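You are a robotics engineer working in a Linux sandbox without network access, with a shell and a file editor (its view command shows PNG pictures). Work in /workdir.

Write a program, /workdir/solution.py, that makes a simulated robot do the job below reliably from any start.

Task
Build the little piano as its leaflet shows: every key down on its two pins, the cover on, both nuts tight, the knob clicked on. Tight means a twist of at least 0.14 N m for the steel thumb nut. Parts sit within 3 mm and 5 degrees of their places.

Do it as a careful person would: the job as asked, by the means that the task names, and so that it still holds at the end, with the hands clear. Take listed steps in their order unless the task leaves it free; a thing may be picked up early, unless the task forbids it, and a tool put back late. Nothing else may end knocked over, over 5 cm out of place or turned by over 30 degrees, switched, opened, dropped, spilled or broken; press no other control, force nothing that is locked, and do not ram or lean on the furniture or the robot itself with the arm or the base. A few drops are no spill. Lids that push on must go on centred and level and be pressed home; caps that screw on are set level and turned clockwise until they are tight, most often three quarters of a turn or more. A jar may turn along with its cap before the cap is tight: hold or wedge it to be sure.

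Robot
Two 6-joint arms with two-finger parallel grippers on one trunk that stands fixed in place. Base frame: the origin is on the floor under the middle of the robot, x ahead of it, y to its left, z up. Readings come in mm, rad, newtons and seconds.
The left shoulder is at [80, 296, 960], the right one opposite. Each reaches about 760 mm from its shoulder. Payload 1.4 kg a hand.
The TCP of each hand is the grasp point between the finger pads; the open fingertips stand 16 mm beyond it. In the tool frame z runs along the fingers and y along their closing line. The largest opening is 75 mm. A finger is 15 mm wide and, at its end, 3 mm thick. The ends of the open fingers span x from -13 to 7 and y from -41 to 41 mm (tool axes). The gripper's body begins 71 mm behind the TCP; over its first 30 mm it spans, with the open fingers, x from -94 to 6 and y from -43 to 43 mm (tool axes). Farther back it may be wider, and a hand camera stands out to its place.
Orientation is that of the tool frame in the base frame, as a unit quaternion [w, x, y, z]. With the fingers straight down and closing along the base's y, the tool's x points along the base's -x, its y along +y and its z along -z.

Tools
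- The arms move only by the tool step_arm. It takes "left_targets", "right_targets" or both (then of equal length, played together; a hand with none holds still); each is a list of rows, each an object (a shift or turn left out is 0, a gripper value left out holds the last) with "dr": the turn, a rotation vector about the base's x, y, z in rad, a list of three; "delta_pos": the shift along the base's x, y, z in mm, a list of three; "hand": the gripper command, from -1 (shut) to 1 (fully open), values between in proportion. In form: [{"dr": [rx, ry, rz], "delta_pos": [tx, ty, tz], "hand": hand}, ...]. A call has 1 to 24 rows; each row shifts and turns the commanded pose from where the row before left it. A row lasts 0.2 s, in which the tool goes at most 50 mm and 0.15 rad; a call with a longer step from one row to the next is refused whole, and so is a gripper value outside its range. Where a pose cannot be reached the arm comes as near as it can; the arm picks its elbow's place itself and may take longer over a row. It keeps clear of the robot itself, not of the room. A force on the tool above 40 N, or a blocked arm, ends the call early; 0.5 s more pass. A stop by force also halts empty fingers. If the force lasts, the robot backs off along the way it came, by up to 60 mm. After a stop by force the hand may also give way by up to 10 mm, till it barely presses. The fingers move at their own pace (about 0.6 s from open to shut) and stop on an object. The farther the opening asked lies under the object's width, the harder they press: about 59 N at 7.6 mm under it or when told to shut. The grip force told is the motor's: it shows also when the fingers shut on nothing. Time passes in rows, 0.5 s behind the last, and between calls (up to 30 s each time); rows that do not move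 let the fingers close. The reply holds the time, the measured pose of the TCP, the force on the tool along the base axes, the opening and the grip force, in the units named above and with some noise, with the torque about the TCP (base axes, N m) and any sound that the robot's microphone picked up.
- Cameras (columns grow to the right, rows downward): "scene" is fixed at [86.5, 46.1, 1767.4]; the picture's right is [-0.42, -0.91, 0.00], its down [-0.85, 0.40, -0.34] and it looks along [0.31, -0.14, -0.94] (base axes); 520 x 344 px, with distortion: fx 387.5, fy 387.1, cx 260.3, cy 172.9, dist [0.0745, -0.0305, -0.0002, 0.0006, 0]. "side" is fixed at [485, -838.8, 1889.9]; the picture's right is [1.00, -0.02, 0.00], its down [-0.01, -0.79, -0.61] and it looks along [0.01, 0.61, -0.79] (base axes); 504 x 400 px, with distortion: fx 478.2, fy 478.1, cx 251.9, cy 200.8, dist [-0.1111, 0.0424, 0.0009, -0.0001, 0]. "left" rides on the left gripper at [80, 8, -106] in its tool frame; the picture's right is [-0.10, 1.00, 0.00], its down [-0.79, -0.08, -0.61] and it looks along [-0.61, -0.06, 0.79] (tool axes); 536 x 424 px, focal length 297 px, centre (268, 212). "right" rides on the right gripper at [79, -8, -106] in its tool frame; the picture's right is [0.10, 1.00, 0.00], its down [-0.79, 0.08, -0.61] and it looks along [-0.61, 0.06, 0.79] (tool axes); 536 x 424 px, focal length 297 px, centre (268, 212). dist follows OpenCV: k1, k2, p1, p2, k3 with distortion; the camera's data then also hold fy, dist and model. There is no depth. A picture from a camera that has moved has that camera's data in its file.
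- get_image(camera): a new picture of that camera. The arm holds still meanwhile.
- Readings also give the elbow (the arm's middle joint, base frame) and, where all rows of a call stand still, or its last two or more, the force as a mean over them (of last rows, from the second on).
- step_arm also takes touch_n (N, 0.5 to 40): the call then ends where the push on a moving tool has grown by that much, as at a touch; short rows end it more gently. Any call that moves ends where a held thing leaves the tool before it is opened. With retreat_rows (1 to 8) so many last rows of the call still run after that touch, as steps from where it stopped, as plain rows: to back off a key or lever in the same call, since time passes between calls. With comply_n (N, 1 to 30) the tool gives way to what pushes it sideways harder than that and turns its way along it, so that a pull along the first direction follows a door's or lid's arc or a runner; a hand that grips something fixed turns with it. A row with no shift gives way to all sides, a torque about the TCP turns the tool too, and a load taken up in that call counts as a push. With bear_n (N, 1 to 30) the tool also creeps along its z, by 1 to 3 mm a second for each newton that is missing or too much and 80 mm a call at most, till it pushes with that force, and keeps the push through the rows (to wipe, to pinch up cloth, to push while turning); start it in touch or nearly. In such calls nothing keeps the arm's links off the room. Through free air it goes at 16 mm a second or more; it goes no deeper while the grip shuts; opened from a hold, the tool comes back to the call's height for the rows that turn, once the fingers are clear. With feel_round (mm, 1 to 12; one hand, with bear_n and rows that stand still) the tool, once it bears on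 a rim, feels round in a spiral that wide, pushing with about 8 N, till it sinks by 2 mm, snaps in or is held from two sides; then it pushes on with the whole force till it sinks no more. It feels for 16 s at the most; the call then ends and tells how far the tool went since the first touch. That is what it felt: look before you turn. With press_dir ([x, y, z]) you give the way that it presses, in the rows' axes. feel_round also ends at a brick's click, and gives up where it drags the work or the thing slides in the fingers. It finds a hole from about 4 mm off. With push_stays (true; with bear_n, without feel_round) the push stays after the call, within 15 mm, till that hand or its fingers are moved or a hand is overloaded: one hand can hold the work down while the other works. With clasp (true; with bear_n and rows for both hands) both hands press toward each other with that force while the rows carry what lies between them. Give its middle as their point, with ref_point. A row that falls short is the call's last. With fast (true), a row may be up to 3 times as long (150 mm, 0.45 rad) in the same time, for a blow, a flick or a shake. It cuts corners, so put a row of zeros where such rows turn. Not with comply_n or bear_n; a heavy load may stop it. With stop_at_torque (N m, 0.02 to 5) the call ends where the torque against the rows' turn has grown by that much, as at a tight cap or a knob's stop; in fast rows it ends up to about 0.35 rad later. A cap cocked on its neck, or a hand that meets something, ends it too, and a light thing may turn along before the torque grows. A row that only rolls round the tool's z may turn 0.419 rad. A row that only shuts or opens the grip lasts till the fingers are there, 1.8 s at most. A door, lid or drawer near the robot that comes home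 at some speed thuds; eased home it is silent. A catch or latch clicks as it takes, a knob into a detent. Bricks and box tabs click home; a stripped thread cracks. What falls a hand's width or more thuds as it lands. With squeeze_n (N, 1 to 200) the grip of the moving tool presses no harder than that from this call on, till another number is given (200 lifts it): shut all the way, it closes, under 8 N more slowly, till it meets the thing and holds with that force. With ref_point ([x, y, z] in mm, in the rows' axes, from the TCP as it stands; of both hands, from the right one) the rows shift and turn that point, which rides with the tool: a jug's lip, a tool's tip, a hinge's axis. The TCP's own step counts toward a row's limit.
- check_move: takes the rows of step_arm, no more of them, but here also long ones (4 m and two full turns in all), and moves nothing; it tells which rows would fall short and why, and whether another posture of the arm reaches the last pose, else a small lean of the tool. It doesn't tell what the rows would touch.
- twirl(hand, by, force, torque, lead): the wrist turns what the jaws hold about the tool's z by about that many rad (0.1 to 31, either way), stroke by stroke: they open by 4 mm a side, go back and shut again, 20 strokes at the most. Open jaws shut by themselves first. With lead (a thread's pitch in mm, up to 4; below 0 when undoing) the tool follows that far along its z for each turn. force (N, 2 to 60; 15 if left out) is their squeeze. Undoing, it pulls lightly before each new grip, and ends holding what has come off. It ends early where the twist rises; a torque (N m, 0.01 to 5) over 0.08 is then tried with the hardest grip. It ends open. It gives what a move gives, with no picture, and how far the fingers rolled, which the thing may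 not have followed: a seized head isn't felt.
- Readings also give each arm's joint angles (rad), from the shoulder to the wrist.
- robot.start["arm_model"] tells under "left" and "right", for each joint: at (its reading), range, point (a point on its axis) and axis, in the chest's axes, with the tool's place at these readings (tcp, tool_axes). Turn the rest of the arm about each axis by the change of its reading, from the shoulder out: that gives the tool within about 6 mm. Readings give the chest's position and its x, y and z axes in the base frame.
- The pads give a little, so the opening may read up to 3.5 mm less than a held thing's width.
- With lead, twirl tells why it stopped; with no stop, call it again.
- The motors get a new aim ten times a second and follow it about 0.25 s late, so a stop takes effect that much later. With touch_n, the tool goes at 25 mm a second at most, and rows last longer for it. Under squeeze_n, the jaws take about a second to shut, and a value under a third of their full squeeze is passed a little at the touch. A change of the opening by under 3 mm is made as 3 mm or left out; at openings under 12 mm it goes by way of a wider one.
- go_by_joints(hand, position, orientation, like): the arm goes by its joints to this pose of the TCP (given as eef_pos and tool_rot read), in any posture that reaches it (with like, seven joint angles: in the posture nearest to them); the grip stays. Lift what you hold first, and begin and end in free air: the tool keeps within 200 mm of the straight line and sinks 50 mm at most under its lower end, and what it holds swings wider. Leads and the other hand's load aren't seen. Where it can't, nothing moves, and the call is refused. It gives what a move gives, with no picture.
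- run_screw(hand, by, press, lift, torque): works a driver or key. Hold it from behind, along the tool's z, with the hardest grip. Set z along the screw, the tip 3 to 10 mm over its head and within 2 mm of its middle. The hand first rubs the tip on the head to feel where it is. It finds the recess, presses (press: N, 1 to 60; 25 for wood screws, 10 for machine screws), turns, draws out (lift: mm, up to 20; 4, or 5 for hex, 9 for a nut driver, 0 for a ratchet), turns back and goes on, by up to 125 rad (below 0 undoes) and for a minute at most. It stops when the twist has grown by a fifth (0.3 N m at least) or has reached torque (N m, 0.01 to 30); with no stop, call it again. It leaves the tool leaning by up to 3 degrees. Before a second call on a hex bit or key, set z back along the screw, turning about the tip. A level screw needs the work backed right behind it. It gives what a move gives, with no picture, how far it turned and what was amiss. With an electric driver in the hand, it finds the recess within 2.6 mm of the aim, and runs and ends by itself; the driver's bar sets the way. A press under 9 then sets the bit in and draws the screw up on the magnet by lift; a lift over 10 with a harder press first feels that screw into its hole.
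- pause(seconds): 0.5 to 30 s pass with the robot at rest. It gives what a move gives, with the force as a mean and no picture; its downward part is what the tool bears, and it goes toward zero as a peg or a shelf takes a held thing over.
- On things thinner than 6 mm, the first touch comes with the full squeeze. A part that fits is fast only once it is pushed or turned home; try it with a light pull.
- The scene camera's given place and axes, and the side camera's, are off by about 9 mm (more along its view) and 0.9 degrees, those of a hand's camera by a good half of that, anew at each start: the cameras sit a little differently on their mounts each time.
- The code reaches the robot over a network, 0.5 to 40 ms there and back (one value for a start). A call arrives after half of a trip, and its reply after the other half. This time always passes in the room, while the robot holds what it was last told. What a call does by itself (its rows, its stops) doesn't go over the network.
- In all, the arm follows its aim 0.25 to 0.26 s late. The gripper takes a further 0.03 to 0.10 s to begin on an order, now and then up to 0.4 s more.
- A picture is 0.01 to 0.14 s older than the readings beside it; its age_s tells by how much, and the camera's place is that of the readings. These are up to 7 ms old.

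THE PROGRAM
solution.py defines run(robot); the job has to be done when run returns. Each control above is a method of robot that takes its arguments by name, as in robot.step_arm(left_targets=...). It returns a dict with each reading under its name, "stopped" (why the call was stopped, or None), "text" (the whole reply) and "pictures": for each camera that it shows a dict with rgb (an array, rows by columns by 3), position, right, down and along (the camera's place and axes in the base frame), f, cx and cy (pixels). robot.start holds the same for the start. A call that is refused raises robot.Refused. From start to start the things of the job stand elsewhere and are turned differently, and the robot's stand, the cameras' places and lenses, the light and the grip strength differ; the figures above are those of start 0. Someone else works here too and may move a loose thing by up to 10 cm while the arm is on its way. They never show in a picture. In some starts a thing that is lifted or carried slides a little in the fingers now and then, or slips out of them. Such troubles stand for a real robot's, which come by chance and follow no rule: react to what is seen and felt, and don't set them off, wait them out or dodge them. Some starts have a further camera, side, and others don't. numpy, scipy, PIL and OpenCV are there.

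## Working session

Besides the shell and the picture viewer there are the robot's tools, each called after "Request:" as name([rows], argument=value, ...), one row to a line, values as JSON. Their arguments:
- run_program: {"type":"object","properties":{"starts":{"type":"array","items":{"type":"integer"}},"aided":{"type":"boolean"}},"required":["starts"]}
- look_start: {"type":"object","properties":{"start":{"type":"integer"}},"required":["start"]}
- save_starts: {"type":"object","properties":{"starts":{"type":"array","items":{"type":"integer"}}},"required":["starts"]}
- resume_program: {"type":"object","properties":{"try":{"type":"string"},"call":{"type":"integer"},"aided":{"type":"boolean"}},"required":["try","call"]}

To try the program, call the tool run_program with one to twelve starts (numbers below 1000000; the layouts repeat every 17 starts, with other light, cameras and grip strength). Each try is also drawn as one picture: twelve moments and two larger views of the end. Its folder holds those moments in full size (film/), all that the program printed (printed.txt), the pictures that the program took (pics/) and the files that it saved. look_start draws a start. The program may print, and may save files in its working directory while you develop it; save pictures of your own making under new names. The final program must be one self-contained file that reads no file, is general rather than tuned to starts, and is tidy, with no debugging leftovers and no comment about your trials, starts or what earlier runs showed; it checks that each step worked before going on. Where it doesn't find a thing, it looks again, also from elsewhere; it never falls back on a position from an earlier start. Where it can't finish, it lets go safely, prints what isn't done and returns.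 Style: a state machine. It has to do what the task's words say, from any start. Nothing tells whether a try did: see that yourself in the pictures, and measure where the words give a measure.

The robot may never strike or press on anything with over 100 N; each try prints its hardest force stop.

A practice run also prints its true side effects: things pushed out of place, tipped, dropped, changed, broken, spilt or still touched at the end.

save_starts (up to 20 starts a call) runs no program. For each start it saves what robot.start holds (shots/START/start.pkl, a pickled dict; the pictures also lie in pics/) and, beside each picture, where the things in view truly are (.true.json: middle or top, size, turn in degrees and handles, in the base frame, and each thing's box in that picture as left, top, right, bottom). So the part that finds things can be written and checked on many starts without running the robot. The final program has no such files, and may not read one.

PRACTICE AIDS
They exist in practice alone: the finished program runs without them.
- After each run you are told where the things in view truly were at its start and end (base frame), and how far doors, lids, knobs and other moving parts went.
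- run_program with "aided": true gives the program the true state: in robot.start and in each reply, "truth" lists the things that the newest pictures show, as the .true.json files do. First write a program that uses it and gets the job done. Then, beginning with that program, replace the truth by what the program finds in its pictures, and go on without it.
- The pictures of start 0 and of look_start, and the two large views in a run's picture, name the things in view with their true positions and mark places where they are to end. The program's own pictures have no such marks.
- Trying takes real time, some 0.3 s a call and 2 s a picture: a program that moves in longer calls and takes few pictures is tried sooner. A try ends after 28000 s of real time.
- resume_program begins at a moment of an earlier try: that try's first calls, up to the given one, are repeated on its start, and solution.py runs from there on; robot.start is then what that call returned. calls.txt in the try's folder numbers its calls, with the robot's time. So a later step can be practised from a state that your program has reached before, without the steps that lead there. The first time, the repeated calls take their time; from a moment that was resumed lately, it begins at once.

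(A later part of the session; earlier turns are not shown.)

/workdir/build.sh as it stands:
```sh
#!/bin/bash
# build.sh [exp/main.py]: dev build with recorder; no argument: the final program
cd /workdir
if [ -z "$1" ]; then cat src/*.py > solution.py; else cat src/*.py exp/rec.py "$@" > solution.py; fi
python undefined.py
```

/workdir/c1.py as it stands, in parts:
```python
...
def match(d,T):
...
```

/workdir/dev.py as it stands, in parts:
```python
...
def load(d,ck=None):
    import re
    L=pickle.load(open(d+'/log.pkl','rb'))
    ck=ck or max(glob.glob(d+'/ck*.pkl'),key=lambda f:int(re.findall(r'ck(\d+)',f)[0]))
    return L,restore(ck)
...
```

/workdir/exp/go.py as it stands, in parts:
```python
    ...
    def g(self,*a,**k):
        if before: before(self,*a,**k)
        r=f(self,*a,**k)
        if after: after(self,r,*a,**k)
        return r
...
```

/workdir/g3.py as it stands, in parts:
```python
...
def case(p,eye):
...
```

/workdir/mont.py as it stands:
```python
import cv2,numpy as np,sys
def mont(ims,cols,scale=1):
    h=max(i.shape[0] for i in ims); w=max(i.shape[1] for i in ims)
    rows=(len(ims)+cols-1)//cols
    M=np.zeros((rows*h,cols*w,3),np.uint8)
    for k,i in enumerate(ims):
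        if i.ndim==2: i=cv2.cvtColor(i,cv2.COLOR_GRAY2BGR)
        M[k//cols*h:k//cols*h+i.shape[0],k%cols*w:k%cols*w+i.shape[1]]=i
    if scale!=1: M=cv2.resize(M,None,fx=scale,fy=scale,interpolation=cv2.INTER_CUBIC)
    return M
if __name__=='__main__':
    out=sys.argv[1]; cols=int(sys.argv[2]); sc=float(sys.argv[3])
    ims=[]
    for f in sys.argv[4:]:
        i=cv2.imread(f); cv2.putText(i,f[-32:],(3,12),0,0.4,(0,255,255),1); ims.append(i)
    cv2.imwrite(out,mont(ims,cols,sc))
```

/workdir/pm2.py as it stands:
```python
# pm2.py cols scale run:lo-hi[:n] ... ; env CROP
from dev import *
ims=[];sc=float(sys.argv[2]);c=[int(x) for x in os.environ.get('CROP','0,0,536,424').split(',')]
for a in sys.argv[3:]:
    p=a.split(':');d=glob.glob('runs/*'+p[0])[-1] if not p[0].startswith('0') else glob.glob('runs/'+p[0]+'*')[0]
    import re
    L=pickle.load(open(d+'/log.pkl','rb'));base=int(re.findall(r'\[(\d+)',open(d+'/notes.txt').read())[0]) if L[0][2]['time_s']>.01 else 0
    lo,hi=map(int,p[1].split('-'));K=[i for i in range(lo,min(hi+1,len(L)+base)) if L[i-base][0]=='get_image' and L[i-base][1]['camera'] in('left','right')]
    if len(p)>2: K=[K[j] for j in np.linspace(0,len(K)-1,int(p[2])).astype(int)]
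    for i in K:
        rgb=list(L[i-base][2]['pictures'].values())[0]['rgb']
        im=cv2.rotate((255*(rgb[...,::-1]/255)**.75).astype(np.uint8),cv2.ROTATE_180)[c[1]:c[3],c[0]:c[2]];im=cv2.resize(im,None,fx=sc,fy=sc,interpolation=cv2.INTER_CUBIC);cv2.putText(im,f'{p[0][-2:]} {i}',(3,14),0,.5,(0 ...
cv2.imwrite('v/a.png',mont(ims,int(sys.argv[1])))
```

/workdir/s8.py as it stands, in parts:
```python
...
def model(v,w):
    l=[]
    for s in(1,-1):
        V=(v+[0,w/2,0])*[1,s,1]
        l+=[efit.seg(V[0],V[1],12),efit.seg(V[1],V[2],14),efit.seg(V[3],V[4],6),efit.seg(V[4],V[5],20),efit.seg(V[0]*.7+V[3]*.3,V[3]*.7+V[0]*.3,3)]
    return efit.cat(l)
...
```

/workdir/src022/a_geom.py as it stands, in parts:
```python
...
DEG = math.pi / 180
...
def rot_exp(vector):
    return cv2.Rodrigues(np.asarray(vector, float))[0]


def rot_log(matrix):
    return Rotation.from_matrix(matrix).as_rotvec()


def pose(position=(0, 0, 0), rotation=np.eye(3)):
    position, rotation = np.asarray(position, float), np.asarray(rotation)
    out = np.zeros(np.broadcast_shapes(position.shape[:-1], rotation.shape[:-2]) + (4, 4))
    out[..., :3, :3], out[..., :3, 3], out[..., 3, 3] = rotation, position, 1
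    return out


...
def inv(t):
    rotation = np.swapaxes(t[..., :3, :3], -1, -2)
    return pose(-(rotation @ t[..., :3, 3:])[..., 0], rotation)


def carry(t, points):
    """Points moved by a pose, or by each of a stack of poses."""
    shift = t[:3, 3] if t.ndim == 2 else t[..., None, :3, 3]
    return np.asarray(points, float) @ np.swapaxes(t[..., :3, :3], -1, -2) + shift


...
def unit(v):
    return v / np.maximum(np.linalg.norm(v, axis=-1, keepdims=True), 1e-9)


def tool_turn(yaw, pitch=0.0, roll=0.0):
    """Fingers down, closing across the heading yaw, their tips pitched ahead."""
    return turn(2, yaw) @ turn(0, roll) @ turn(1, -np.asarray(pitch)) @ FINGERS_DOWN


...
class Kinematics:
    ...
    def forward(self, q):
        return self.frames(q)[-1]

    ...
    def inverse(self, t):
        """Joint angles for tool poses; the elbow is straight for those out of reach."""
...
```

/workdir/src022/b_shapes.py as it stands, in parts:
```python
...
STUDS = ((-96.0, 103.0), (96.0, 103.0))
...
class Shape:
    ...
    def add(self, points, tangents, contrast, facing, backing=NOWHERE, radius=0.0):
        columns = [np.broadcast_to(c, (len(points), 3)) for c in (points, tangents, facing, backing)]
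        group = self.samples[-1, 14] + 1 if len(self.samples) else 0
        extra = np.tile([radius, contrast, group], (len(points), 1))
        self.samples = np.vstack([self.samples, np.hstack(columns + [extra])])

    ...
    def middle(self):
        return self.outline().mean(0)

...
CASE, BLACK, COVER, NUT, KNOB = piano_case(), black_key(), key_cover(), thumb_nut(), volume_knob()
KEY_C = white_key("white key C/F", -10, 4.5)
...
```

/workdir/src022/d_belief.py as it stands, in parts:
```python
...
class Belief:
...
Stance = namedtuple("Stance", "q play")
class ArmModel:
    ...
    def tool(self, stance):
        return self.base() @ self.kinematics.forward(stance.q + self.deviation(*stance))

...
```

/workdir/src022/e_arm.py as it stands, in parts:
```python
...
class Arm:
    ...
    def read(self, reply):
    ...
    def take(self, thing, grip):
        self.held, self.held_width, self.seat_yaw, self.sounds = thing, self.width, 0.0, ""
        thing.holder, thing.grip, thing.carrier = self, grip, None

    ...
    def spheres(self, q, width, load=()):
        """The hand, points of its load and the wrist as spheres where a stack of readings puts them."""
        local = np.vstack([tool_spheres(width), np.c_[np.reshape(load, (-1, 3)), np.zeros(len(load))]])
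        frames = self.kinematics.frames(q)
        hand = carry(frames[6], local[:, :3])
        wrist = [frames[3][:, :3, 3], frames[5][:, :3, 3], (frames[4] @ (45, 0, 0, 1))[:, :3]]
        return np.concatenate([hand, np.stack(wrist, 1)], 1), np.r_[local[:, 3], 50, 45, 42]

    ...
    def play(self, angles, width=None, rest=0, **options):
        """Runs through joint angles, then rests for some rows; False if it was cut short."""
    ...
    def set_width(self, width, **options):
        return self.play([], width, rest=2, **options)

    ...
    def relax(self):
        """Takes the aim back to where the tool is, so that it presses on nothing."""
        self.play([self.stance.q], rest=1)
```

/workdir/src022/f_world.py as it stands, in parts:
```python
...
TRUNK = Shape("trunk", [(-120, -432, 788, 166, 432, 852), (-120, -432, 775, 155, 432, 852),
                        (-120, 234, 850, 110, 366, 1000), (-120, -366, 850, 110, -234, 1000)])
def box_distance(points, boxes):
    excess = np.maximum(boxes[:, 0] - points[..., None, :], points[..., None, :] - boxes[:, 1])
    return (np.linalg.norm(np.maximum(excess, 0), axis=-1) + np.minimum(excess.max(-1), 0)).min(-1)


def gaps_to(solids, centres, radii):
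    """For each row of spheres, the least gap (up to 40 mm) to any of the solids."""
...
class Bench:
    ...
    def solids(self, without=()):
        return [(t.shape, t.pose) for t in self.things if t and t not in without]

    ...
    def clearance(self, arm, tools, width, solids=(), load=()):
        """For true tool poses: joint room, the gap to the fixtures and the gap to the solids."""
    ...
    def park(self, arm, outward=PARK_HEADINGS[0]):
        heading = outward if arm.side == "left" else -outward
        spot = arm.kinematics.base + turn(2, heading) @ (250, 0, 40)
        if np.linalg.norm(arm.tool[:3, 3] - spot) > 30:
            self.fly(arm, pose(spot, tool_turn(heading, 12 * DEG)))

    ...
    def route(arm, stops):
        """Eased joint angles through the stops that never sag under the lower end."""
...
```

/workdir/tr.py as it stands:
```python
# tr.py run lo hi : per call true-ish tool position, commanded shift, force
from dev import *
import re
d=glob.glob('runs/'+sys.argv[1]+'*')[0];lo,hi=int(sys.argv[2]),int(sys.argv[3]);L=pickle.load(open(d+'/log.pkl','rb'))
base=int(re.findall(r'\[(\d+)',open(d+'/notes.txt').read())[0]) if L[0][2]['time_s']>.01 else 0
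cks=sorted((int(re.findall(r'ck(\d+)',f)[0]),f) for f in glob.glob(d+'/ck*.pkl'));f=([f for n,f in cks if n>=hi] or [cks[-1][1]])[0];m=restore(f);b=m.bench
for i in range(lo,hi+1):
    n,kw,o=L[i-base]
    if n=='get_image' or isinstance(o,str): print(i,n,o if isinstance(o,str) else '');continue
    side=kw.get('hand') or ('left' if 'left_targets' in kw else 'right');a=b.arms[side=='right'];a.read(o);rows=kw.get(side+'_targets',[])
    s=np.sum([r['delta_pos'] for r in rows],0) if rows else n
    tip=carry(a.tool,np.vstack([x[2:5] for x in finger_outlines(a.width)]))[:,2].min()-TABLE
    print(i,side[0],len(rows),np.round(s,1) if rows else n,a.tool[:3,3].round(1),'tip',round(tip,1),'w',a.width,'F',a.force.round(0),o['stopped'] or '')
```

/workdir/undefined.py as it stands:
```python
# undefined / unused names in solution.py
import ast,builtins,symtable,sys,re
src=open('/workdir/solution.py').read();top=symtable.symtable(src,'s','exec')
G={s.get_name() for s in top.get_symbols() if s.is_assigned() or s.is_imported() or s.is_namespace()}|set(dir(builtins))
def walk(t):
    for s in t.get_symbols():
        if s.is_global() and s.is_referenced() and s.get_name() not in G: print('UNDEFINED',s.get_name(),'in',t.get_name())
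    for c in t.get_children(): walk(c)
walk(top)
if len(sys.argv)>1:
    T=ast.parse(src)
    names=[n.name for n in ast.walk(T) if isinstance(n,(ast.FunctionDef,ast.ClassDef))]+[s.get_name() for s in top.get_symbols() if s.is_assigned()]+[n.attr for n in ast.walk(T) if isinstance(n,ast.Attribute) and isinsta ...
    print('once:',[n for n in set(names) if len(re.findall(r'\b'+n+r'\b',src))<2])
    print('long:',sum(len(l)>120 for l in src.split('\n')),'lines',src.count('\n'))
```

```bash
cd /workdir && head -50 runs/022_start63/notes.txt | cut -c1-200; python tr.py 022_start63 112 125 | cut -c1-150;  python tr.py 022_start63 196 204 | cut -c1-150
```

```text
[24 64s] calibrated True left [ 0.3  0.3 -0.5  3.5  1.1 -1.2]
[47 113s] calibrated True right [-0.1  0.  -0.9  3.2  1.3 -1.3]
[90 384s] survey True [] 17
[91 385s] == ck 91 CHOOSE 0
[91 427s] FERRY white key C/F [358. 172.] 132 L at [ -3. -38.  20.] yaw -90 tilt 24 [228.  83.]
[107 458s]   grasp w 13.2 off [-0.3 -0.1 -0.5]
[109 461s]    held [-0.1  0.2 -0.1 -0.1  0.1 -0. ] 13.2 case 4
[113 478s]    held = 13.2 - 3
[203 567s]   laid
[204 568s] == ck 204 CHOOSE 0
[204 589s] FERRY black key [374.  87.] -46 L at [  0. -40.  20.] yaw 90 tilt 12 [536. 163.]
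[220 618s]   grasp w 9.2 off [-0.7  0.2  0.2]
[222 621s]    held [ 0.4  0.2 -0.1 -0.4  0.1 -0.4] 9.2 case 3
[225 633s]    held = 9.2 case 2
[242 654s]   laid
[243 655s] == ck 243 CHOOSE 0
[243 671s] MOVE_CASE [542.  22.] 157 to [382. 122.] 127 R at [97. 92. 43.] yaw -90 tilt 24
[262 704s]   grasp w 22.7 off [ 0.6 -0.6 -0. ]
[278 748s]   case [386. 117.] 128
[279 749s] == ck 279 CHOOSE 0
[279 749s] MOUNT white key C/F [227.  83.] -60 L at [ -3. -38.  20.] yaw -90 tilt 24 
[376 825s] TROUBLE MOUNT 0 the fingers did not get down beside the white key C/F
[377 826s] == ck 377 CHOOSE 0
[377 826s] MOUNT white key C/F [227.  83.] -60 L at [ -3. -37.  19.] yaw -90 tilt 35 
[392 841s]   grasp w 13.4 off [ 0.6  0.1 -0.3]
[394 844s]    held [-0.2  0.5  0.2 -0.1  0.   0.2] 13.4 - 3
[398 862s]    held = 13.4 - 0
[398 862s] TROUBLE SET_DOWN 0 the case is not where it was
[408 902s] TROUBLE PUT_BACK 0 the left arm was stopped on its way
[410 905s] TROUBLE PUT_BACK 0 the left arm was stopped on its way
[412 908s] TROUBLE PUT_BACK 0 the left arm was stopped on its way
[414 912s] TROUBLE PUT_BACK 0 the left arm was stopped on its way
[416 915s] TROUBLE PUT_BACK 0 the left arm was stopped on its way
[418 919s] TROUBLE PUT_BACK 0 the left arm was stopped on its way
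[420 922s] TROUBLE PUT_BACK 0 the left arm was stopped on its way
[422 926s] TROUBLE PUT_BACK 0 the left arm was stopped on its way
[424 929s] TROUBLE PUT_BACK 0 the left arm was stopped on its way
[426 932s] TROUBLE PUT_BACK 0 the left arm was stopped on its way
[428 936s] TROUBLE PUT_BACK 0 the left arm was stopped on its way
[430 939s] TROUBLE PUT_BACK 0 the left arm was stopped on its way
[432 943s] TROUBLE PUT_BACK 0 the left arm was stopped on its way
[432 943s] END count 0 troubles 15
112 l 6 [ -0.2  -0.1 -11.2] [231.3  83.6 784.7] tip 30.1 w 13.2 F [0. 0. 1.] 
113 get_image 
114 l 2 [-0.9 -0.3 -4. ] [230.5  84.6 780. ] tip 25.4 w 13.2 F [-0. -0.  0.] 
115 l 2 [-0.4 -0.7 -4. ] [229.8  84.9 775. ] tip 20.5 w 13.2 F [-0. -0.  0.] 
116 l 2 [ 0.2 -0.6 -4. ] [230.3  84.2 774.3] tip 19.7 w 13.2 F [ 0. -0. -1.] 
117 l 2 [-0.  -0.3 -3.9] [230.3  84.2 774.2] tip 19.6 w 13.2 F [ 0.  0. -1.] 
118 r 0 pause [ 285.9 -412.3  998.9] tip 244.6 w 3.8 F [1. 0. 0.] 
119 l 2 [-0.  -0.3 -3.9] [230.3  84.2 774.2] tip 19.6 w 13.2 F [ 1. -0.  0.] 
120 r 0 pause [ 285.9 -412.3  998.9] tip 244.6 w 3.8 F [ 1. -0.  0.] 
121 l 2 [-0.  -0.3 -3.9] [230.3  84.3 774.2] tip 19.6 w 13.2 F [0. 1. 0.] 
122 r 0 pause [ 285.9 -412.3  998.9] tip 244.6 w 3.8 F [ 1. -0.  1.] 
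123 l 2 [ 0.  -0.3 -3.9] [230.2  84.3 774.2] tip 19.6 w 13.2 F [ 1. -0.  1.] 
124 r 0 pause [ 285.8 -412.3  998.9] tip 244.6 w 3.8 F [ 1. -0.  0.] 
125 l 2 [ 0.  -0.3 -3.9] [230.2  84.3 774.2] tip 19.6 w 13.2 F [0. 1. 1.] 
196 r 0 pause [ 285.2 -412.2  999. ] tip 244.7 w 3.8 F [ 0. -0.  0.] 
197 l 2 [ 0.4 -0.5 -3.8] [229.8  84.8 773.6] tip 19.1 w 13.2 F [-0.  1.  1.] 
198 r 0 pause [ 285.2 -412.2  999. ] tip 244.7 w 3.8 F [ 0. -0.  0.] 
199 l 2 [ 0.4 -0.5 -3.8] [229.8  84.8 773.6] tip 19.1 w 13.2 F [ 0. -2. -0.] 
200 r 0 pause [ 285.2 -412.2  999. ] tip 244.7 w 3.8 F [1. 0. 0.] 
201 l 2 [0 0 0] [229.7  84.7 773.5] tip 18.9 w 27.3 F [0. 0. 0.] 
202 l 9 [ 1.1  0.3 34.5] [229.1  84.7 804. ] tip 49.3 w 27.3 F [ 0.  0. -1.] 
203 get_image 
204 r 0 pause [ 285.1 -412.2  999. ] tip 244.7 w 3.8 F [ 0. -0.  0.] 
```

```bash
cd /workdir && python tr.py 022_start63 276 300 | cut -c1-150;  python tr.py 022_start63 372 408 | cut -c1-150
```

```text
276 r 9 [ 0.2 -0.9 34.1] [296.3 180.5 809.5] tip 54.2 w 36.5 F [-0. -1. -1.] 
277 r 16 [  92.1 -112.1   52.9] [384.2  73.9 868.1] tip 113.3 w 36.5 F [ 1.  1. -0.] 
278 get_image 
279 r 0 pause [384.2  73.9 868.2] tip 113.4 w 36.5 F [ 1.  1. -0.] 
280 r 24 [ -96.5 -498.3  121.4] [ 285.7 -409.2  997. ] tip 242.7 w 36.5 F [ 2. -0.  1.] 
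281 r 7 [ 0. -0.  0.] [ 285.6 -409.1  996.9] tip 242.7 w 36.5 F [ 1. -0.  1.] 
282 l 24 [  22.7 -216.6 -105.8] [310.2 202.6 893. ] tip 137.3 w 28.3 F [ 0. -0.  1.] 
283 l 20 [ -86.3 -121.2  -93.3] [228.7  88.6 796.9] tip 42.3 w 28.3 F [0. 0. 1.] 
284 get_image 
285 l 6 [ -1.3  -1.6 -18.7] [227.   86.8 779.8] tip 25.2 w 28.3 F [-0.  1.  1.] 
286 get_image 
287 l 2 [ 0.1 -0.3 -4. ] [227.   86.8 779.8] tip 25.2 w 28.3 F [-0.  1.  0.] 
288 r 0 pause [ 285.3 -409.2  996.8] tip 242.5 w 36.5 F [ 1. -0.  0.] 
289 l 2 [ 0.1 -0.3 -4. ] [227.   86.7 779.8] tip 25.2 w 28.3 F [1. 1. 1.] 
290 r 0 pause [ 285.3 -409.2  996.8] tip 242.5 w 36.5 F [ 1. -0.  0.] 
291 l 2 [ 0.1 -0.2 -4. ] [227.   86.7 779.8] tip 25.2 w 28.3 F [-1.  1.  0.] 
292 r 0 pause [ 285.2 -409.2  996.8] tip 242.5 w 36.5 F [1. 0. 0.] 
293 l 2 [ 0.1 -0.2 -4. ] [227.   86.7 779.8] tip 25.2 w 28.3 F [-0.  1.  0.] 
294 r 0 pause [ 285.2 -409.2  996.7] tip 242.4 w 36.5 F [0. 0. 0.] 
295 l 2 [ 0.1 -0.2 -4. ] [227.   86.7 779.8] tip 25.2 w 28.3 F [-0.  1. -0.] 
296 r 0 pause [ 285.2 -409.2  996.7] tip 242.4 w 36.5 F [ 1. -0.  0.] 
297 l 2 [ 0.1 -0.2 -4. ] [227.   86.6 779.8] tip 25.2 w 28.3 F [-0.  1. -0.] 
298 r 0 pause [ 285.1 -409.2  996.7] tip 242.4 w 36.5 F [ 1. -0.  0.] 
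299 l 2 [ 0.1 -0.2 -4. ] [227.   86.6 779.8] tip 25.2 w 28.3 F [-1.  1.  0.] 
300 r 0 pause [ 285.1 -409.2  996.7] tip 242.4 w 36.5 F [ 1. -0.  0.] 
372 r 0 pause [ 284.5 -409.6  996.7] tip 242.4 w 36.5 F [ 1.  0. -0.] 
373 l 2 [ 0.2 -0.2 -4. ] [226.8  86.6 779.4] tip 24.8 w 28.3 F [-1.  1. -1.] 
374 r 0 pause [ 284.4 -409.6  996.7] tip 242.4 w 36.5 F [ 0.  0. -0.] 
375 l 2 [ 0.2 -0.2 -4. ] [226.8  86.6 779.4] tip 24.8 w 28.3 F [-0. -0.  0.] 
376 r 0 pause [ 284.4 -409.6  996.7] tip 242.4 w 36.5 F [0. 0. 0.] 
377 r 0 pause [ 284.4 -409.6  996.7] tip 242.4 w 36.5 F [ 0. -0.  0.] 
378 l 12 [ 3.6  2.8 19.3] [227.2  85.8 799. ] tip 44.7 w 28.3 F [-0.  0.  1.] 
379 get_image 
380 l 7 [ -0.1   0.8 -20.2] [227.9  87.9 779.8] tip 25.5 w 28.3 F [-0. -0.  1.] 
381 get_image 
382 l 2 [ 0.  -0.4 -4. ] [228.1  88.  775.6] tip 21.2 w 28.3 F [0. 0. 2.] 
383 l 2 [-0.1 -0.5 -4. ] [228.8  87.4 771.1] tip 16.9 w 28.3 F [ 0. -1.  1.] 
384 l 2 [-0.4 -0.2 -3. ] [228.4  87.8 767.7] tip 13.5 w 28.3 F [-1.  1.  1.] 
385 l 2 [-0.2 -0.4 -2.2] [228.6  87.4 766. ] tip 11.8 w 28.3 F [-0. -0.  0.] 
386 l 2 [-0.3 -0.2 -1.7] [228.7  87.5 764.2] tip 9.9 w 28.3 F [0. 0. 0.] 
387 l 2 [-0.3 -0.2 -1.3] [228.9  87.2 763.3] tip 9.0 w 28.3 F [-1.  0.  1.] 
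388 l 2 [-0.4 -0.1 -1.3] [228.6  87.7 761.2] tip 6.9 w 28.3 F [-1.  1.  0.] 
389 l 2 [-0.3 -0.3 -0.4] [228.6  87.1 761.3] tip 7.0 w 28.3 F [ 0. -1. -0.] 
390 l 2 [-0.3 -0.  -1.3] [228.   87.2 760.2] tip 5.9 w 28.3 F [-0.  0.  1.] 
391 l 2 [ 0.  -0.1 -1.3] [228.1  86.8 759. ] tip 4.7 w 28.3 F [0. 1. 0.] 
392 l 2 [0 0 0] [228.4  86.7 758.8] tip 4.5 w 13.4 F [1. 0. 1.] 
393 l 7 [ 0.7  0.1 28.3] [225.3  88.6 782.9] tip 28.6 w 13.4 F [-0.  0. -2.] 
394 get_image 
395 l 24 [81.1 26.7 17.7] [295.  112.1 805.2] tip 51.9 w 13.4 F [-3.  0.  1.] 
396 l 24 [121.6 -50.7  16.8] [426.5  62.6 819.9] tip 65.6 w 13.4 F [-0.  1. -0.] 
397 l 4 [0. 0. 0.] [426.5  62.6 819.9] tip 65.6 w 13.4 F [-0.  0. -0.] 
398 get_image 
399 l 24 [-203.4  469.6  168.6] [225.4 513.3 985.3] tip 230.8 w 13.4 F [2. 1. 2.] 
400 l 11 [-41.7   6.4  10.9] [184.7 519.  997.9] tip 243.6 w 13.4 F [1. 1. 0.] 
401 r 17 [-105.8 -112.     0.6] [ 185.3 -518.4  997.6] tip 243.3 w 36.5 F [ 0. -1.  0.] 
402 get_image 
403 l 17 [ 105.3 -114.    -1.3] [284.1 410.5 998. ] tip 243.7 w 13.4 F [-0.  0. -0.] 
404 r 24 [262.6 403.2 -64.1] [ 442.6 -131.1  934.7] tip 179.0 w 36.5 F [-6. -2. -1.] 
405 r 16 [-103.1  216.7  -47.9] [344.8  81.  885.5] tip 131.5 w 36.5 F [ 0. -0.  0.] 
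406 get_image 
407 l 24 [  77.  -347.2 -210.2] [393.9 133.3 821.3] tip 66.9 w 13.4 F [-1.  2. -0.] 
408 r 0 pause [341.9  78.8 885.1] tip 131.4 w 36.5 F [-1. -1.  0.] 
```

```bash
cd /workdir && cat > q1.py <<'E'
from dev import *
d='runs/022_start63';L,m=load(d,d+'/'+[f for f in os.listdir(d) if f.startswith('ck377')][0]);b=m.bench
for i in (116,117,285,287,391,393,395,396):
    o=L[i][2];a=b.arms[0];a.read(o)
    print(i,o['text'][:260].replace('\n',' | ') if i in(117,287) else '')
    c,r=a.spheres(a.stance.q[None],a.width)
    room,wide,near=b.clearance(a,a.tool[None],a.width,b.solids())
    print('  q',(a.stance.q/DEG).round(0),'room',room.round(2),'wide',wide.round(1),'near',near.round(1),'last spheres',c[0,-6:].round(0).tolist())
    cc=carry(a.tool@inv(a.kinematics.forward(a.stance.q)),c[0]);g=box_distance(carry(inv(b.case.pose),cc),CASE.boxes)-r;print('  case gap',g.min().round(1),g.argmin()-len(g))
E
python q1.py; python pm2.py 4 0.75 022_start63:270-406
```

```text
116 
  q [ -47.   21.   40.  -57.  -25. -106.] room [0.2] wide [13.8] near [7.1] last spheres [[239.0, 86.0, 916.0], [332.0, 132.0, 844.0], [301.0, 117.0, 864.0], [256.0, 92.0, 1023.0], [252.0, 95.0, 949.0], [283.0, 62.0, 946.0]]
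  case gap 47.9 -5
117 time_s: 360.6 | left_eef_pos: [229.0, 72.8, 779.8] | left_tool_rot: [0.078, 0.947, 0.234, -0.205] | left_wrist_force: [0.2, 0.1, -0.6] | left_wrist_torque: [0.03, -0.01, 0.02] | left_width: 13.2 | left_finger_force: 60.2 | left_joint angles: [0.819, 0.363, 0.0, 2.265, 0.583
  q [ -47.   21.   40.  -57.  -25. -106.] room [0.2] wide [13.7] near [7.] last spheres [[239.0, 86.0, 916.0], [332.0, 132.0, 843.0], [301.0, 117.0, 864.0], [256.0, 92.0, 1023.0], [252.0, 95.0, 949.0], [283.0, 62.0, 946.0]]
  case gap 47.9 -5
285 
  q [ -47.   19.   41.  -57.  -25. -103.] room [0.26] wide [11.8] near [14.] last spheres [[236.0, 88.0, 922.0], [326.0, 139.0, 849.0], [296.0, 122.0, 870.0], [251.0, 95.0, 1028.0], [248.0, 98.0, 955.0], [279.0, 65.0, 952.0]]
  case gap 53.5 -5
287 time_s: 594.8 | left_eef_pos: [226.4, 74.7, 785.5] | left_tool_rot: [0.082, 0.941, 0.258, -0.203] | left_wrist_force: [-0.1, 1.0, 0.2] | left_wrist_torque: [-0.03, -0.02, -0.01] | left_width: 28.3 | left_finger_force: 0.0 | left_joint angles: [0.82, 0.326, 0.0, 2.288, 0.574
  q [ -47.   19.   41.  -57.  -25. -103.] room [0.26] wide [11.8] near [14.] last spheres [[236.0, 88.0, 922.0], [326.0, 139.0, 849.0], [296.0, 122.0, 870.0], [251.0, 95.0, 1028.0], [248.0, 98.0, 955.0], [279.0, 65.0, 952.0]]
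  case gap 53.5 -5
391 
  q [ -40.   28.   38.  -55.  -35. -112.] room [0.1] wide [21.1] near [6.9] last spheres [[260.0, 103.0, 895.0], [337.0, 145.0, 804.0], [311.0, 130.0, 831.0], [288.0, 106.0, 997.0], [278.0, 115.0, 924.0], [312.0, 86.0, 916.0]]
  case gap 21.1 -5
393 
  q [ -40.   23.   37.  -49.  -35. -112.] room [0.1] wide [30.2] near [15.9] last spheres [[259.0, 104.0, 919.0], [335.0, 147.0, 828.0], [309.0, 132.0, 855.0], [288.0, 107.0, 1021.0], [277.0, 116.0, 948.0], [311.0, 88.0, 940.0]]
  case gap 35.8 -5
395 
  q [-40.  29.  19. -47.  -3. -13.] room [0.61] wide [40.] near [12.5] last spheres [[328.0, 69.0, 937.0], [254.0, 169.0, 916.0], [277.0, 136.0, 920.0], [331.0, 69.0, 1047.0], [330.0, 70.0, 973.0], [364.0, 41.0, 972.0]]
  case gap 12.5 -122
396 
  q [-41.  37.   2. -50.  32.  77.] room [0.66] wide [40.] near [33.] last spheres [[396.0, 37.0, 958.0], [329.0, -25.0, 871.0], [352.0, -4.0, 896.0], [368.0, 35.0, 1061.0], [379.0, 26.0, 988.0], [412.0, -3.0, 997.0]]
  case gap 33.0 -128
```

View /workdir/v/a.png

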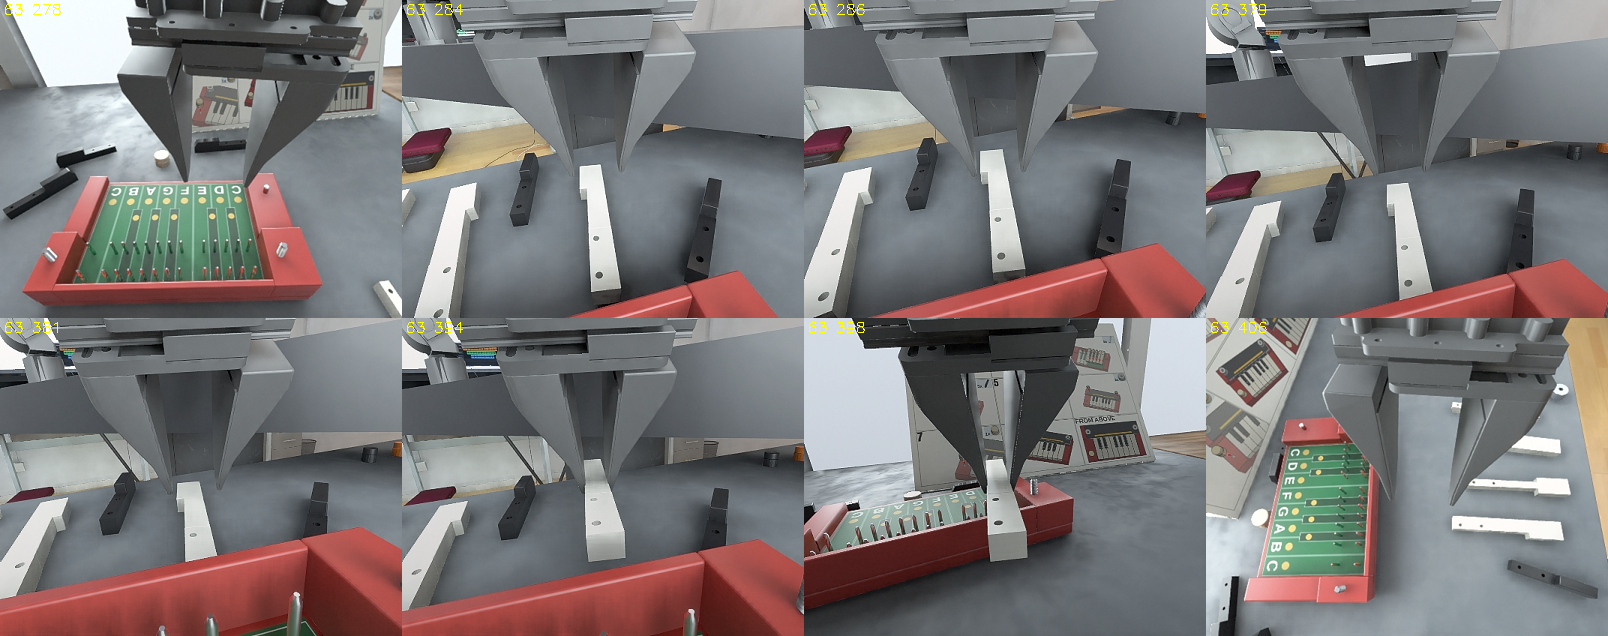

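```bash
cd /workdir && cat > q1.py <<'E'
from dev import *
d='runs/022_start63';L,m=load(d,d+'/'+[f for f in os.listdir(d) if f.startswith('ck377')][0]);b=m.bench
import re
for i in (116,117,287): print(i,[x for x in L[i][2]['text'].split('\n') if not re.match(r'(left|right|chest|time)',x)])
a=b.arms[0];a.read(L[393][2]);key=[t for t in b.parts if t.shape is KEY_C and abs(t.middle[0]-227)<10][0]
a.read(L[392][2]);g=inv(key.pose)@a.tool;a.read(L[393][2]);a.take(key,inv(g))
aim=a.kinematics.forward(a.stance.q);aim[2,3]+=4
for j,r in enumerate(L[395][1]['left_targets']+L[396][1]['left_targets']):
    aim=pose(aim[:3,3]+r['delta_pos'],rot_exp(np.array(r.get('dr',(0,0,0))))@aim[:3,:3])
    t=a.model.tool(Stance(a.kinematics.inverse(aim),0.))
    room,wide,near=b.clearance(a,t[None],a.width,b.solids([key]),a.load())
    loc=carry(inv(b.case.pose)@t,a.load());dd=min(np.linalg.norm(loc[:,:2]-s,axis=1).min() for s in STUDS)
    if j%2==0: print(j,t[:3,3].round(),wide.round(),near.round(),'key low',loc[:,2].min().round()-3,'to stud',round(dd))
E
python q1.py
```

```text
116 []
117 []
287 []
0 [224.  92. 789.] [9.] [19.] key low 29.0 to stud 50
2 [224.  92. 798.] [2.] [19.] key low 39.0 to stud 50
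4 [226.  93. 798.] [4.] [17.] key low 39.0 to stud 47
6 [230.  96. 798.] [11.] [13.] key low 37.0 to stud 40
8 [238. 101. 799.] [21.] [9.] key low 33.0 to stud 30
10 [247. 107. 799.] [36.] [11.] key low 28.0 to stud 19
12 [257. 113. 799.] [40.] [13.] key low 22.0 to stud 9
14 [267. 118. 800.] [40.] [12.] key low 16.0 to stud 2
16 [278. 121. 801.] [40.] [8.] key low 12.0 to stud 5
18 [289. 121. 804.] [40.] [3.] key low 11.0 to stud 3
20 [298. 119. 806.] [40.] [-2.] key low 12.0 to stud 3
22 [304. 117. 807.] [40.] [-2.] key low 13.0 to stud 4
24 [310. 114. 808.] [40.] [0.] key low 14.0 to stud 10
26 [317. 111. 808.] [40.] [0.] key low 15.0 to stud 17
28 [324. 107. 809.] [40.] [6.] key low 17.0 to stud 25
30 [335. 101. 809.] [40.] [10.] key low 20.0 to stud 40
32 [352.  92. 810.] [40.] [16.] key low 27.0 to stud 61
34 [370.  84. 811.] [40.] [23.] key low 34.0 to stud 64
36 [387.  77. 813.] [40.] [24.] key low 42.0 to stud 55
38 [403.  71. 815.] [40.] [25.] key low 50.0 to stud 42
40 [415.  67. 818.] [40.] [26.] key low 56.0 to stud 29
42 [423.  65. 820.] [40.] [26.] key low 61.0 to stud 20
44 [426.  64. 821.] [40.] [27.] key low 61.0 to stud 16
46 [426.  64. 821.] [40.] [27.] key low 61.0 to stud 16
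```

```bash
cd /workdir && cat > q2.py <<'E'
from dev import *
import re,collections
C=collections.Counter()
for d in sorted(glob.glob('runs/022_*')):
    L=pickle.load(open(d+'/log.pkl','rb'));out=[]
    for i,(n,kw,o) in enumerate(L):
        if isinstance(o,str): out.append((i,o[:100]));continue
        t=o.get('text','')
        if 'short' in t or 'reach' in t:
            x=[x for x in t.split('\n') if 'short' in x or 'reach' in x][0];out.append((i,x))
    print(d[-2:],len(out),[i for i,_ in out][:40:3])
    seen=set()
    for i,x in out:
        k=re.sub(r'[\d.]+','',x)
        if k not in seen: seen.add(k);print('    ',i,x[:260])
E
python q2.py
```

```text
63 100 [117, 123, 129, 135, 141, 147, 153, 159, 165, 171, 177, 183, 189, 195]
     117 left hand out of reach, approached as far as the arm can: row 1 (row 1: the arm would meet the robot's body; short by 4.0 mm and 0.0 rad)
     407 left hand out of reach, approached as far as the arm can: row 16 (row 16: the arm would meet the other arm; short by 20.0 mm and 0.052 rad)
64 0 []
65 43 [582, 588, 594, 600, 606, 612, 618, 625, 631, 637, 643, 649, 655, 661]
     582 left hand out of reach, approached as far as the arm can: row 1 (row 1: the arm would meet the robot's body; short by 4.0 mm and 0.0 rad)
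66 44 [524, 530, 536, 542, 548, 554, 560, 566, 572, 578, 584, 590, 596, 602]
     524 left hand out of reach, approached as far as the arm can: row 1 (row 1: the arm would meet the robot's body; short by 3.0 mm and 0.0 rad)
67 0 []
68 0 []
69 0 []
70 99 [1083, 1142, 1148, 1154, 1160, 1166, 1172, 1178, 1184, 1190, 1196, 1202, 1208, 1214]
     1083 right hand out of reach, approached as far as the arm can: row 8 (row 8: the arm would meet the robot's body; short by 4.0 mm and 0.0 rad)
72 0 []
74 0 []
76 42 [102, 108, 114, 120, 126, 132, 138, 144, 150, 156, 162, 168, 174, 180]
     102 left hand out of reach, approached as far as the arm can: row 1 (row 1: the arm would meet the robot's body; short by 4.0 mm and 0.0 rad)
78 0 []
```

```bash
cd /workdir && cat > q3.py <<'E'
from dev import *
import re
for d in sorted(glob.glob('runs/02[012]_*'))+sorted(glob.glob('runs/01[5-9]_*')):
    if not os.path.exists(d+'/log.pkl'): continue
    L=pickle.load(open(d+'/log.pkl','rb'));last=-99
    if 'arm_model' not in L[0][2]: continue
    arms={s:Arm(None,Belief(),s) if 0 else None for s in('left','right')}
    class R: start=L[0][2]
    try: arms={s:Arm(R,Belief(),s) for s in('left','right')}
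    except Exception as e: continue
    for i,(n,kw,o) in enumerate(L):
        if isinstance(o,str) or "robot's body" not in o.get('text',''): continue
        if i-last>30:
            s='left' if 'left_targets' in kw else 'right';a=arms[s];a.read(o)
            c,r=a.spheres(a.stance.q[None],a.width);g=box_distance(c[0],TRUNK.boxes)-r;k=g.argmin()
            t=a.kinematics.forward(a.stance.q);loc=carry(inv(t),c[0,k])
            print(d[5:],i,s[0],'w',a.width,'tcp',t[:3,3].round(),'x',t[:3,0].round(2),'z',t[:3,2].round(2),'gap',g[k].round(1),'loc',loc.round(),'r',r[k],'at',c[0,k].round(),'q',(a.stance.q/DEG).round())
        last=i
E
python q3.py; python pm2.py 2 1.5 022_start63:379-379 022_start70:1140-1142
```

```text
020_start42 110 l w 28.3 tcp [233.  31. 777.] x [ 0.68  0.6  -0.43] z [-0.3  -0.32 -0.9 ] gap 12.2 loc [-67. -39. -55.] r 0.0 at [178.  36. 855.] q [-52.  24.  35. -63. -26. -86.]
020_start43 836 l w 23.3 tcp [287. 194. 793.] x [-0.53 -0.61 -0.59] z [ 0.45  0.4  -0.8 ] gap 8.6 loc [  80.   -0. -108.] r 22.0 at [197. 103. 833.] q [-39.   9.  56. -71.  36.  85.]
020_start46 171 l w 9.0 tcp [226.  55. 782.] x [ 0.83  0.36 -0.42] z [-0.36 -0.22 -0.91] gap 13.8 loc [-67. -29. -55.] r 0.0 at [178.  69. 859.] q [ -50.   22.   36.  -55.  -24. -107.]
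021_start51 698 r w 4.1 tcp [154.  17. 923.] x [ 0.83 -0.2   0.52] z [ 0.53  0.01 -0.85] gap 55.3 loc [-7.  5. 14.] r 0.0 at [155.  14. 907.] q [ 95.  17.  20. -34. -32.  72.]
021_start53 1000 r w 0.0 tcp [ 173. -143.  806.] x [-0.   -0.99 -0.16] z [-0.56  0.14 -0.82] gap -2.9 loc [ 6.  3. 14.] r 0.0 at [ 163. -148.  795.] q [ 41.  24.  37. -38.  28.  57.]
022_start63 117 l w 13.2 tcp [229.  73. 780.] x [ 0.81  0.41 -0.42] z [-0.35 -0.24 -0.9 ] gap 14.1 loc [-67. -31. -55.] r 0.0 at [179.  86. 856.] q [ -47.   21.   40.  -57.  -25. -106.]
022_start63 287 l w 28.3 tcp [226.  75. 785.] x [ 0.78  0.45 -0.42] z [-0.34 -0.26 -0.9 ] gap 11.7 loc [-67. -39. -55.] r 0.0 at [172.  91. 862.] q [ -47.   19.   41.  -57.  -25. -103.]
022_start65 582 l w 24.0 tcp [228.  64. 780.] x [ 0.7   0.57 -0.43] z [-0.32 -0.28 -0.9 ] gap 10.5 loc [-67. -36. -55.] r 0.0 at [175.  69. 857.] q [-48.  21.  40. -61. -25. -92.]
022_start66 524 l w 27.9 tcp [229.  16. 779.] x [ 0.71  0.55 -0.44] z [-0.34 -0.29 -0.9 ] gap 11.6 loc [-67. -38. -55.] r 0.0 at [176.  24. 857.] q [-53.  27.  30. -59. -26. -88.]
022_start70 1083 r w 49.5 tcp [ 171. -163.  790.] x [-0.87 -0.04  0.5 ] z [-0.5  -0.01 -0.87] gap -2.5 loc [ 6. 29.  3.] r 0.0 at [ 163. -134.  791.] q [ 31.  32.  37. -42.  14. -25.]
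022_start70 1139 r w 49.5 tcp [ 177. -153.  798.] x [-0.75 -0.01  0.66] z [-0.66  0.01 -0.75] gap -2.6 loc [ 6. 27. 14.] r 0.0 at [ 163. -126.  792.] q [ 29.  41.  26. -31.  19. -22.]
022_start76 102 l w 28.1 tcp [233.  30. 778.] x [ 0.68  0.6  -0.43] z [-0.3  -0.32 -0.9 ] gap 12.6 loc [-67. -38. -55.] r 0.0 at [178.  36. 856.] q [-52.  24.  35. -63. -25. -85.]
015_start0 702 r w 24.0 tcp [215. 109. 786.] x [ 0.6  -0.53 -0.6 ] z [-0.36  0.49 -0.79] gap 13.5 loc [-47.  27. -32.] r 0.0 at [179.  98. 836.] q [ 62.  37.  16. -71.  33.  69.]
015_start16 462 r w 28.2 tcp [ 290. -236.  777.] x [-0.94  0.16 -0.29] z [ 0.29 -0.02 -0.96] gap -4.3 loc [  80.    0. -108.] r 22.0 at [ 183. -221.  857.] q [ 15.   8.  58. -83.  -6. -24.]
015_start16 493 r w 28.2 tcp [ 290. -236.  778.] x [-0.94  0.16 -0.3 ] z [ 0.3  -0.03 -0.95] gap -5.4 loc [  80.   -0. -108.] r 22.0 at [ 182. -220.  857.] q [ 16.   8.  59. -83.  -7. -24.]Traceback (most recent call last):
  File "/workdir/q3.py", line 14, in <module>
    s='left' if 'left_targets' in kw else 'right';a=arms[s];a.read(o)
                                                            ~~~~~~^^^
  File "/workdir/src/e_arm.py", line 59, in read
    q = self.kinematics.inverse(read_pose(reply, self.side))
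                                ~~~~~~~~~^^^^^^^^^^^^^^^^^^
  File "/workdir/src/d_belief.py", line 112, in read_pose
    w, x, y, z = reply[side + "_tool_rot"]
                 ~~~~~^^^^^^^^^^^^^^^^^^^^
KeyError: 'left_tool_rot'
```

View /workdir/start0/pics/000_side.png

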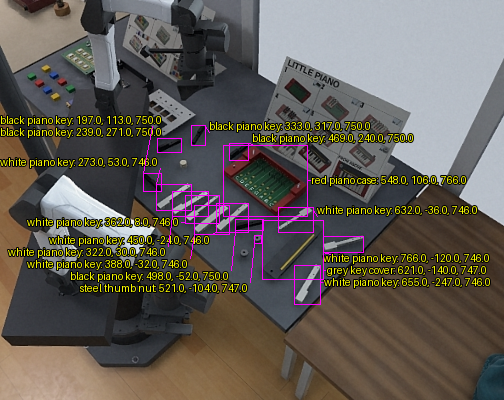

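```bash
cd /workdir && cat exp/rec.py; grep -l check_move exp/*.py; cat > exp/cm.py <<'E'
def main(robot):
    b=Bench(robot);rng=np.random.default_rng(int(os.getcwd()[-1:]) if os.getcwd()[-1:].isdigit() else 0);out=[]
    for arm in b.arms: b.park(arm,1.05)
    for arm in b.arms:
      sg=1 if arm.side=='left' else -1;K=arm.kinematics
      arm.play(list(b.route(arm,[arm.aim,K.inverse(pose((330,sg*130,900),tool_turn(-sg*.5,.2)))])),rest=2)
      for w in (4,28,50):
        arm.set_width(w);arm.relax();n=0
        while n<70:
            p=np.array([rng.uniform(150,260),sg*rng.uniform(-150,480),rng.uniform(755,830)])
            h=math.atan2(*(p-K.base)[1::-1]);R=tool_turn(h+rng.uniform(-2.4,2.4),rng.uniform(-.7,.8),rng.uniform(-.4,.4))
            way=unit(np.array([1,0,rng.uniform(0,1.5)]))
            line=pose(p+np.linspace(110,-20,14)[:,None]*way,R);q=K.inverse(line)
            c,r=arm.spheres(q,w);g=gaps_to([(TRUNK,np.eye(4))],c,r)
            if g[0]<35 or g.min()>-15: continue
            e=np.argmax(g<-15)
            if K.room(q[:e+1]).min()<.05: continue
            poses=K.forward(np.linspace(arm.aim,q[0],7));poses=np.concatenate([poses,line[e][None]])
            rows=[{'delta_pos':(y-x)[:3,3].tolist(),'dr':rot_log(y[:3,:3]@x[:3,:3].T).tolist()} for x,y in zip(poses,poses[1:])]
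            o=robot.check_move(**{arm.side+'_targets':rows});n+=1
            out.append((arm.side,w,line[0],line[e],o['text']))
      b.park(arm,1.05)
    pickle.dump((robot.start,out),open('cm.pkl','wb'));print(out[0][-1][:400])
E
./build.sh exp/cm.py
```

```text
import pickle,time,traceback,sys,os,io
np.set_printoptions(suppress=True,linewidth=200,precision=2)
class Rec:
    def __init__(s,robot):
        s.base=0;s.r=robot;s.start=robot.start;s.Refused=robot.Refused;s.log=[('start',{},robot.start)];s.notes=[];s.t0=time.time();s.off=type(robot).__name__=='Off'
    def __getattr__(s,name):
        def call(**kw):
            try: o=getattr(s.r,name)(**kw)
            except s.Refused as e: s.log.append((name,kw,str(e)));raise
            s.log.append((name,kw,o))
            if o.get('stopped') and 'touch_n' not in kw: say('  stopped:',name,o['stopped'])
            return o
        return call
    def save(s):
        if not s.off: pickle.dump(s.log,open('log.pkl','wb'));open('notes.txt','w').write('\n'.join(s.notes))
REC=None
def say(*a,loud=False):
    f=io.StringIO();print(f'[{len(REC.log)-1+getattr(REC,"base",0)} {time.time()-REC.t0:.0f}s]',*[round(float(x),2) if isinstance(x,(float,np.floating)) else x for x in a],file=f,end='');REC.notes.append(f.getvalue())
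    if loud or REC.off: print(f.getvalue())
class _P(pickle.Pickler):
    def persistent_id(s,o):
        if isinstance(o,Rec): return 'robot'
        if isinstance(o,(Shape,type)):
            for k,v in globals().items():
                if v is o and (isinstance(o,Shape) or o.__module__==Rec.__module__): return k
class _U(pickle.Unpickler):
    def persistent_load(s,k): return REC if k=='robot' else globals()[k]
def checkpoint(b):
    if not REC.off: _P(open(f'ck{len(REC.log)-1}.pkl','wb')).dump(b)
    say('checkpoint')
def restore(f): return _U(open(f,'rb')).load()
def run(robot):
    global REC
    REC=Rec(robot)
    try: main(REC)
    except Exception as e:
        if REC.off: raise
        print(traceback.format_exc()[-900:])
    finally: REC.save()
exp/probe.py
```

Request:
run_program(starts=[1])

```text
start 1: the program ran to its end; ended at 56 s after 442 calls; force stops 0; side effects: none; picture: runs/023_start1/film.png
truly, at the start (base frame, mm): red piano case middle [508.0, -53.0, 766.0], turned -89.0 degrees; white piano key middle [400.0, -234.0, 746.0], turned 98.0 degrees; white piano key middle [362.0, 50.0, 746.0], turned -91.0 degrees; white piano key middle [331.0, -349.0, 746.0], turned -136.0 degrees; white piano key middle [350.0, 142.0, 746.0], turned -93.0 degrees; white piano key middle [361.0, -101.0, 746.0], turned -89.0 degrees; white piano key middle [278.0, -218.0, 746.0], turned -165.0 degrees; white piano key middle [362.0, 100.0, 746.0], turned -88.0 degrees; white piano key middle [358.0, -9.0, 746.0], turned -82.0 degrees; black piano key middle [552.0, 212.0, 750.0], turned -170.0 degrees; black piano key middle [618.0, 152.0, 750.0], turned 175.0 degrees; black piano key middle [464.0, 224.0, 750.0], turned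 12.0 degrees; black piano key middle [496.0, 313.0, 750.0], turned 93.0 degrees; black piano key middle [350.0, 213.0, 750.0], turned -25.0 degrees; grey key cover middle [575.0, -310.0, 747.0], turned -54.0 degrees; steel thumb nut middle [273.0, 79.0, 747.0], turned -95.0 degrees
truly, at the end (base frame, mm): red piano case middle [508.0, -53.0, 766.0], turned -89.0 degrees; white piano key middle [400.0, -234.0, 746.0], turned 98.0 degrees; white piano key middle [362.0, 50.0, 746.0], turned -91.0 degrees; white piano key middle [331.0, -349.0, 746.0], turned -136.0 degrees; white piano key middle [350.0, 142.0, 746.0], turned -93.0 degrees; white piano key middle [361.0, -101.0, 746.0], turned -89.0 degrees; white piano key middle [278.0, -218.0, 746.0], turned -165.0 degrees; white piano key middle [362.0, 100.0, 746.0], turned -88.0 degrees; white piano key middle [358.0, -9.0, 746.0], turned -82.0 degrees; black piano key middle [552.0, 212.0, 750.0], turned -170.0 degrees; black piano key middle [618.0, 152.0, 750.0], turned 175.0 degrees; black piano key middle [464.0, 224.0, 750.0], turned 12.0 degrees; black piano key middle [496.0, 313.0, 750.0], turned 93.0 degrees; black piano key middle [350.0, 213.0, 750.0], turned -25.0 degrees; grey key cover middle [575.0, -310.0, 747.0], turned -54.0 degrees; steel thumb nut middle [273.0, 79.0, 747.0], turned -95.0 degrees
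left hand would fall short: row 7 (row 7: the arm would meet the robot's body; short by 12.0 mm and 0.0 rad; no clear posture reaches the last pose from here; it does with the tool turned by [-0.14, 0.227, -0.035] rad about the base axes)
```

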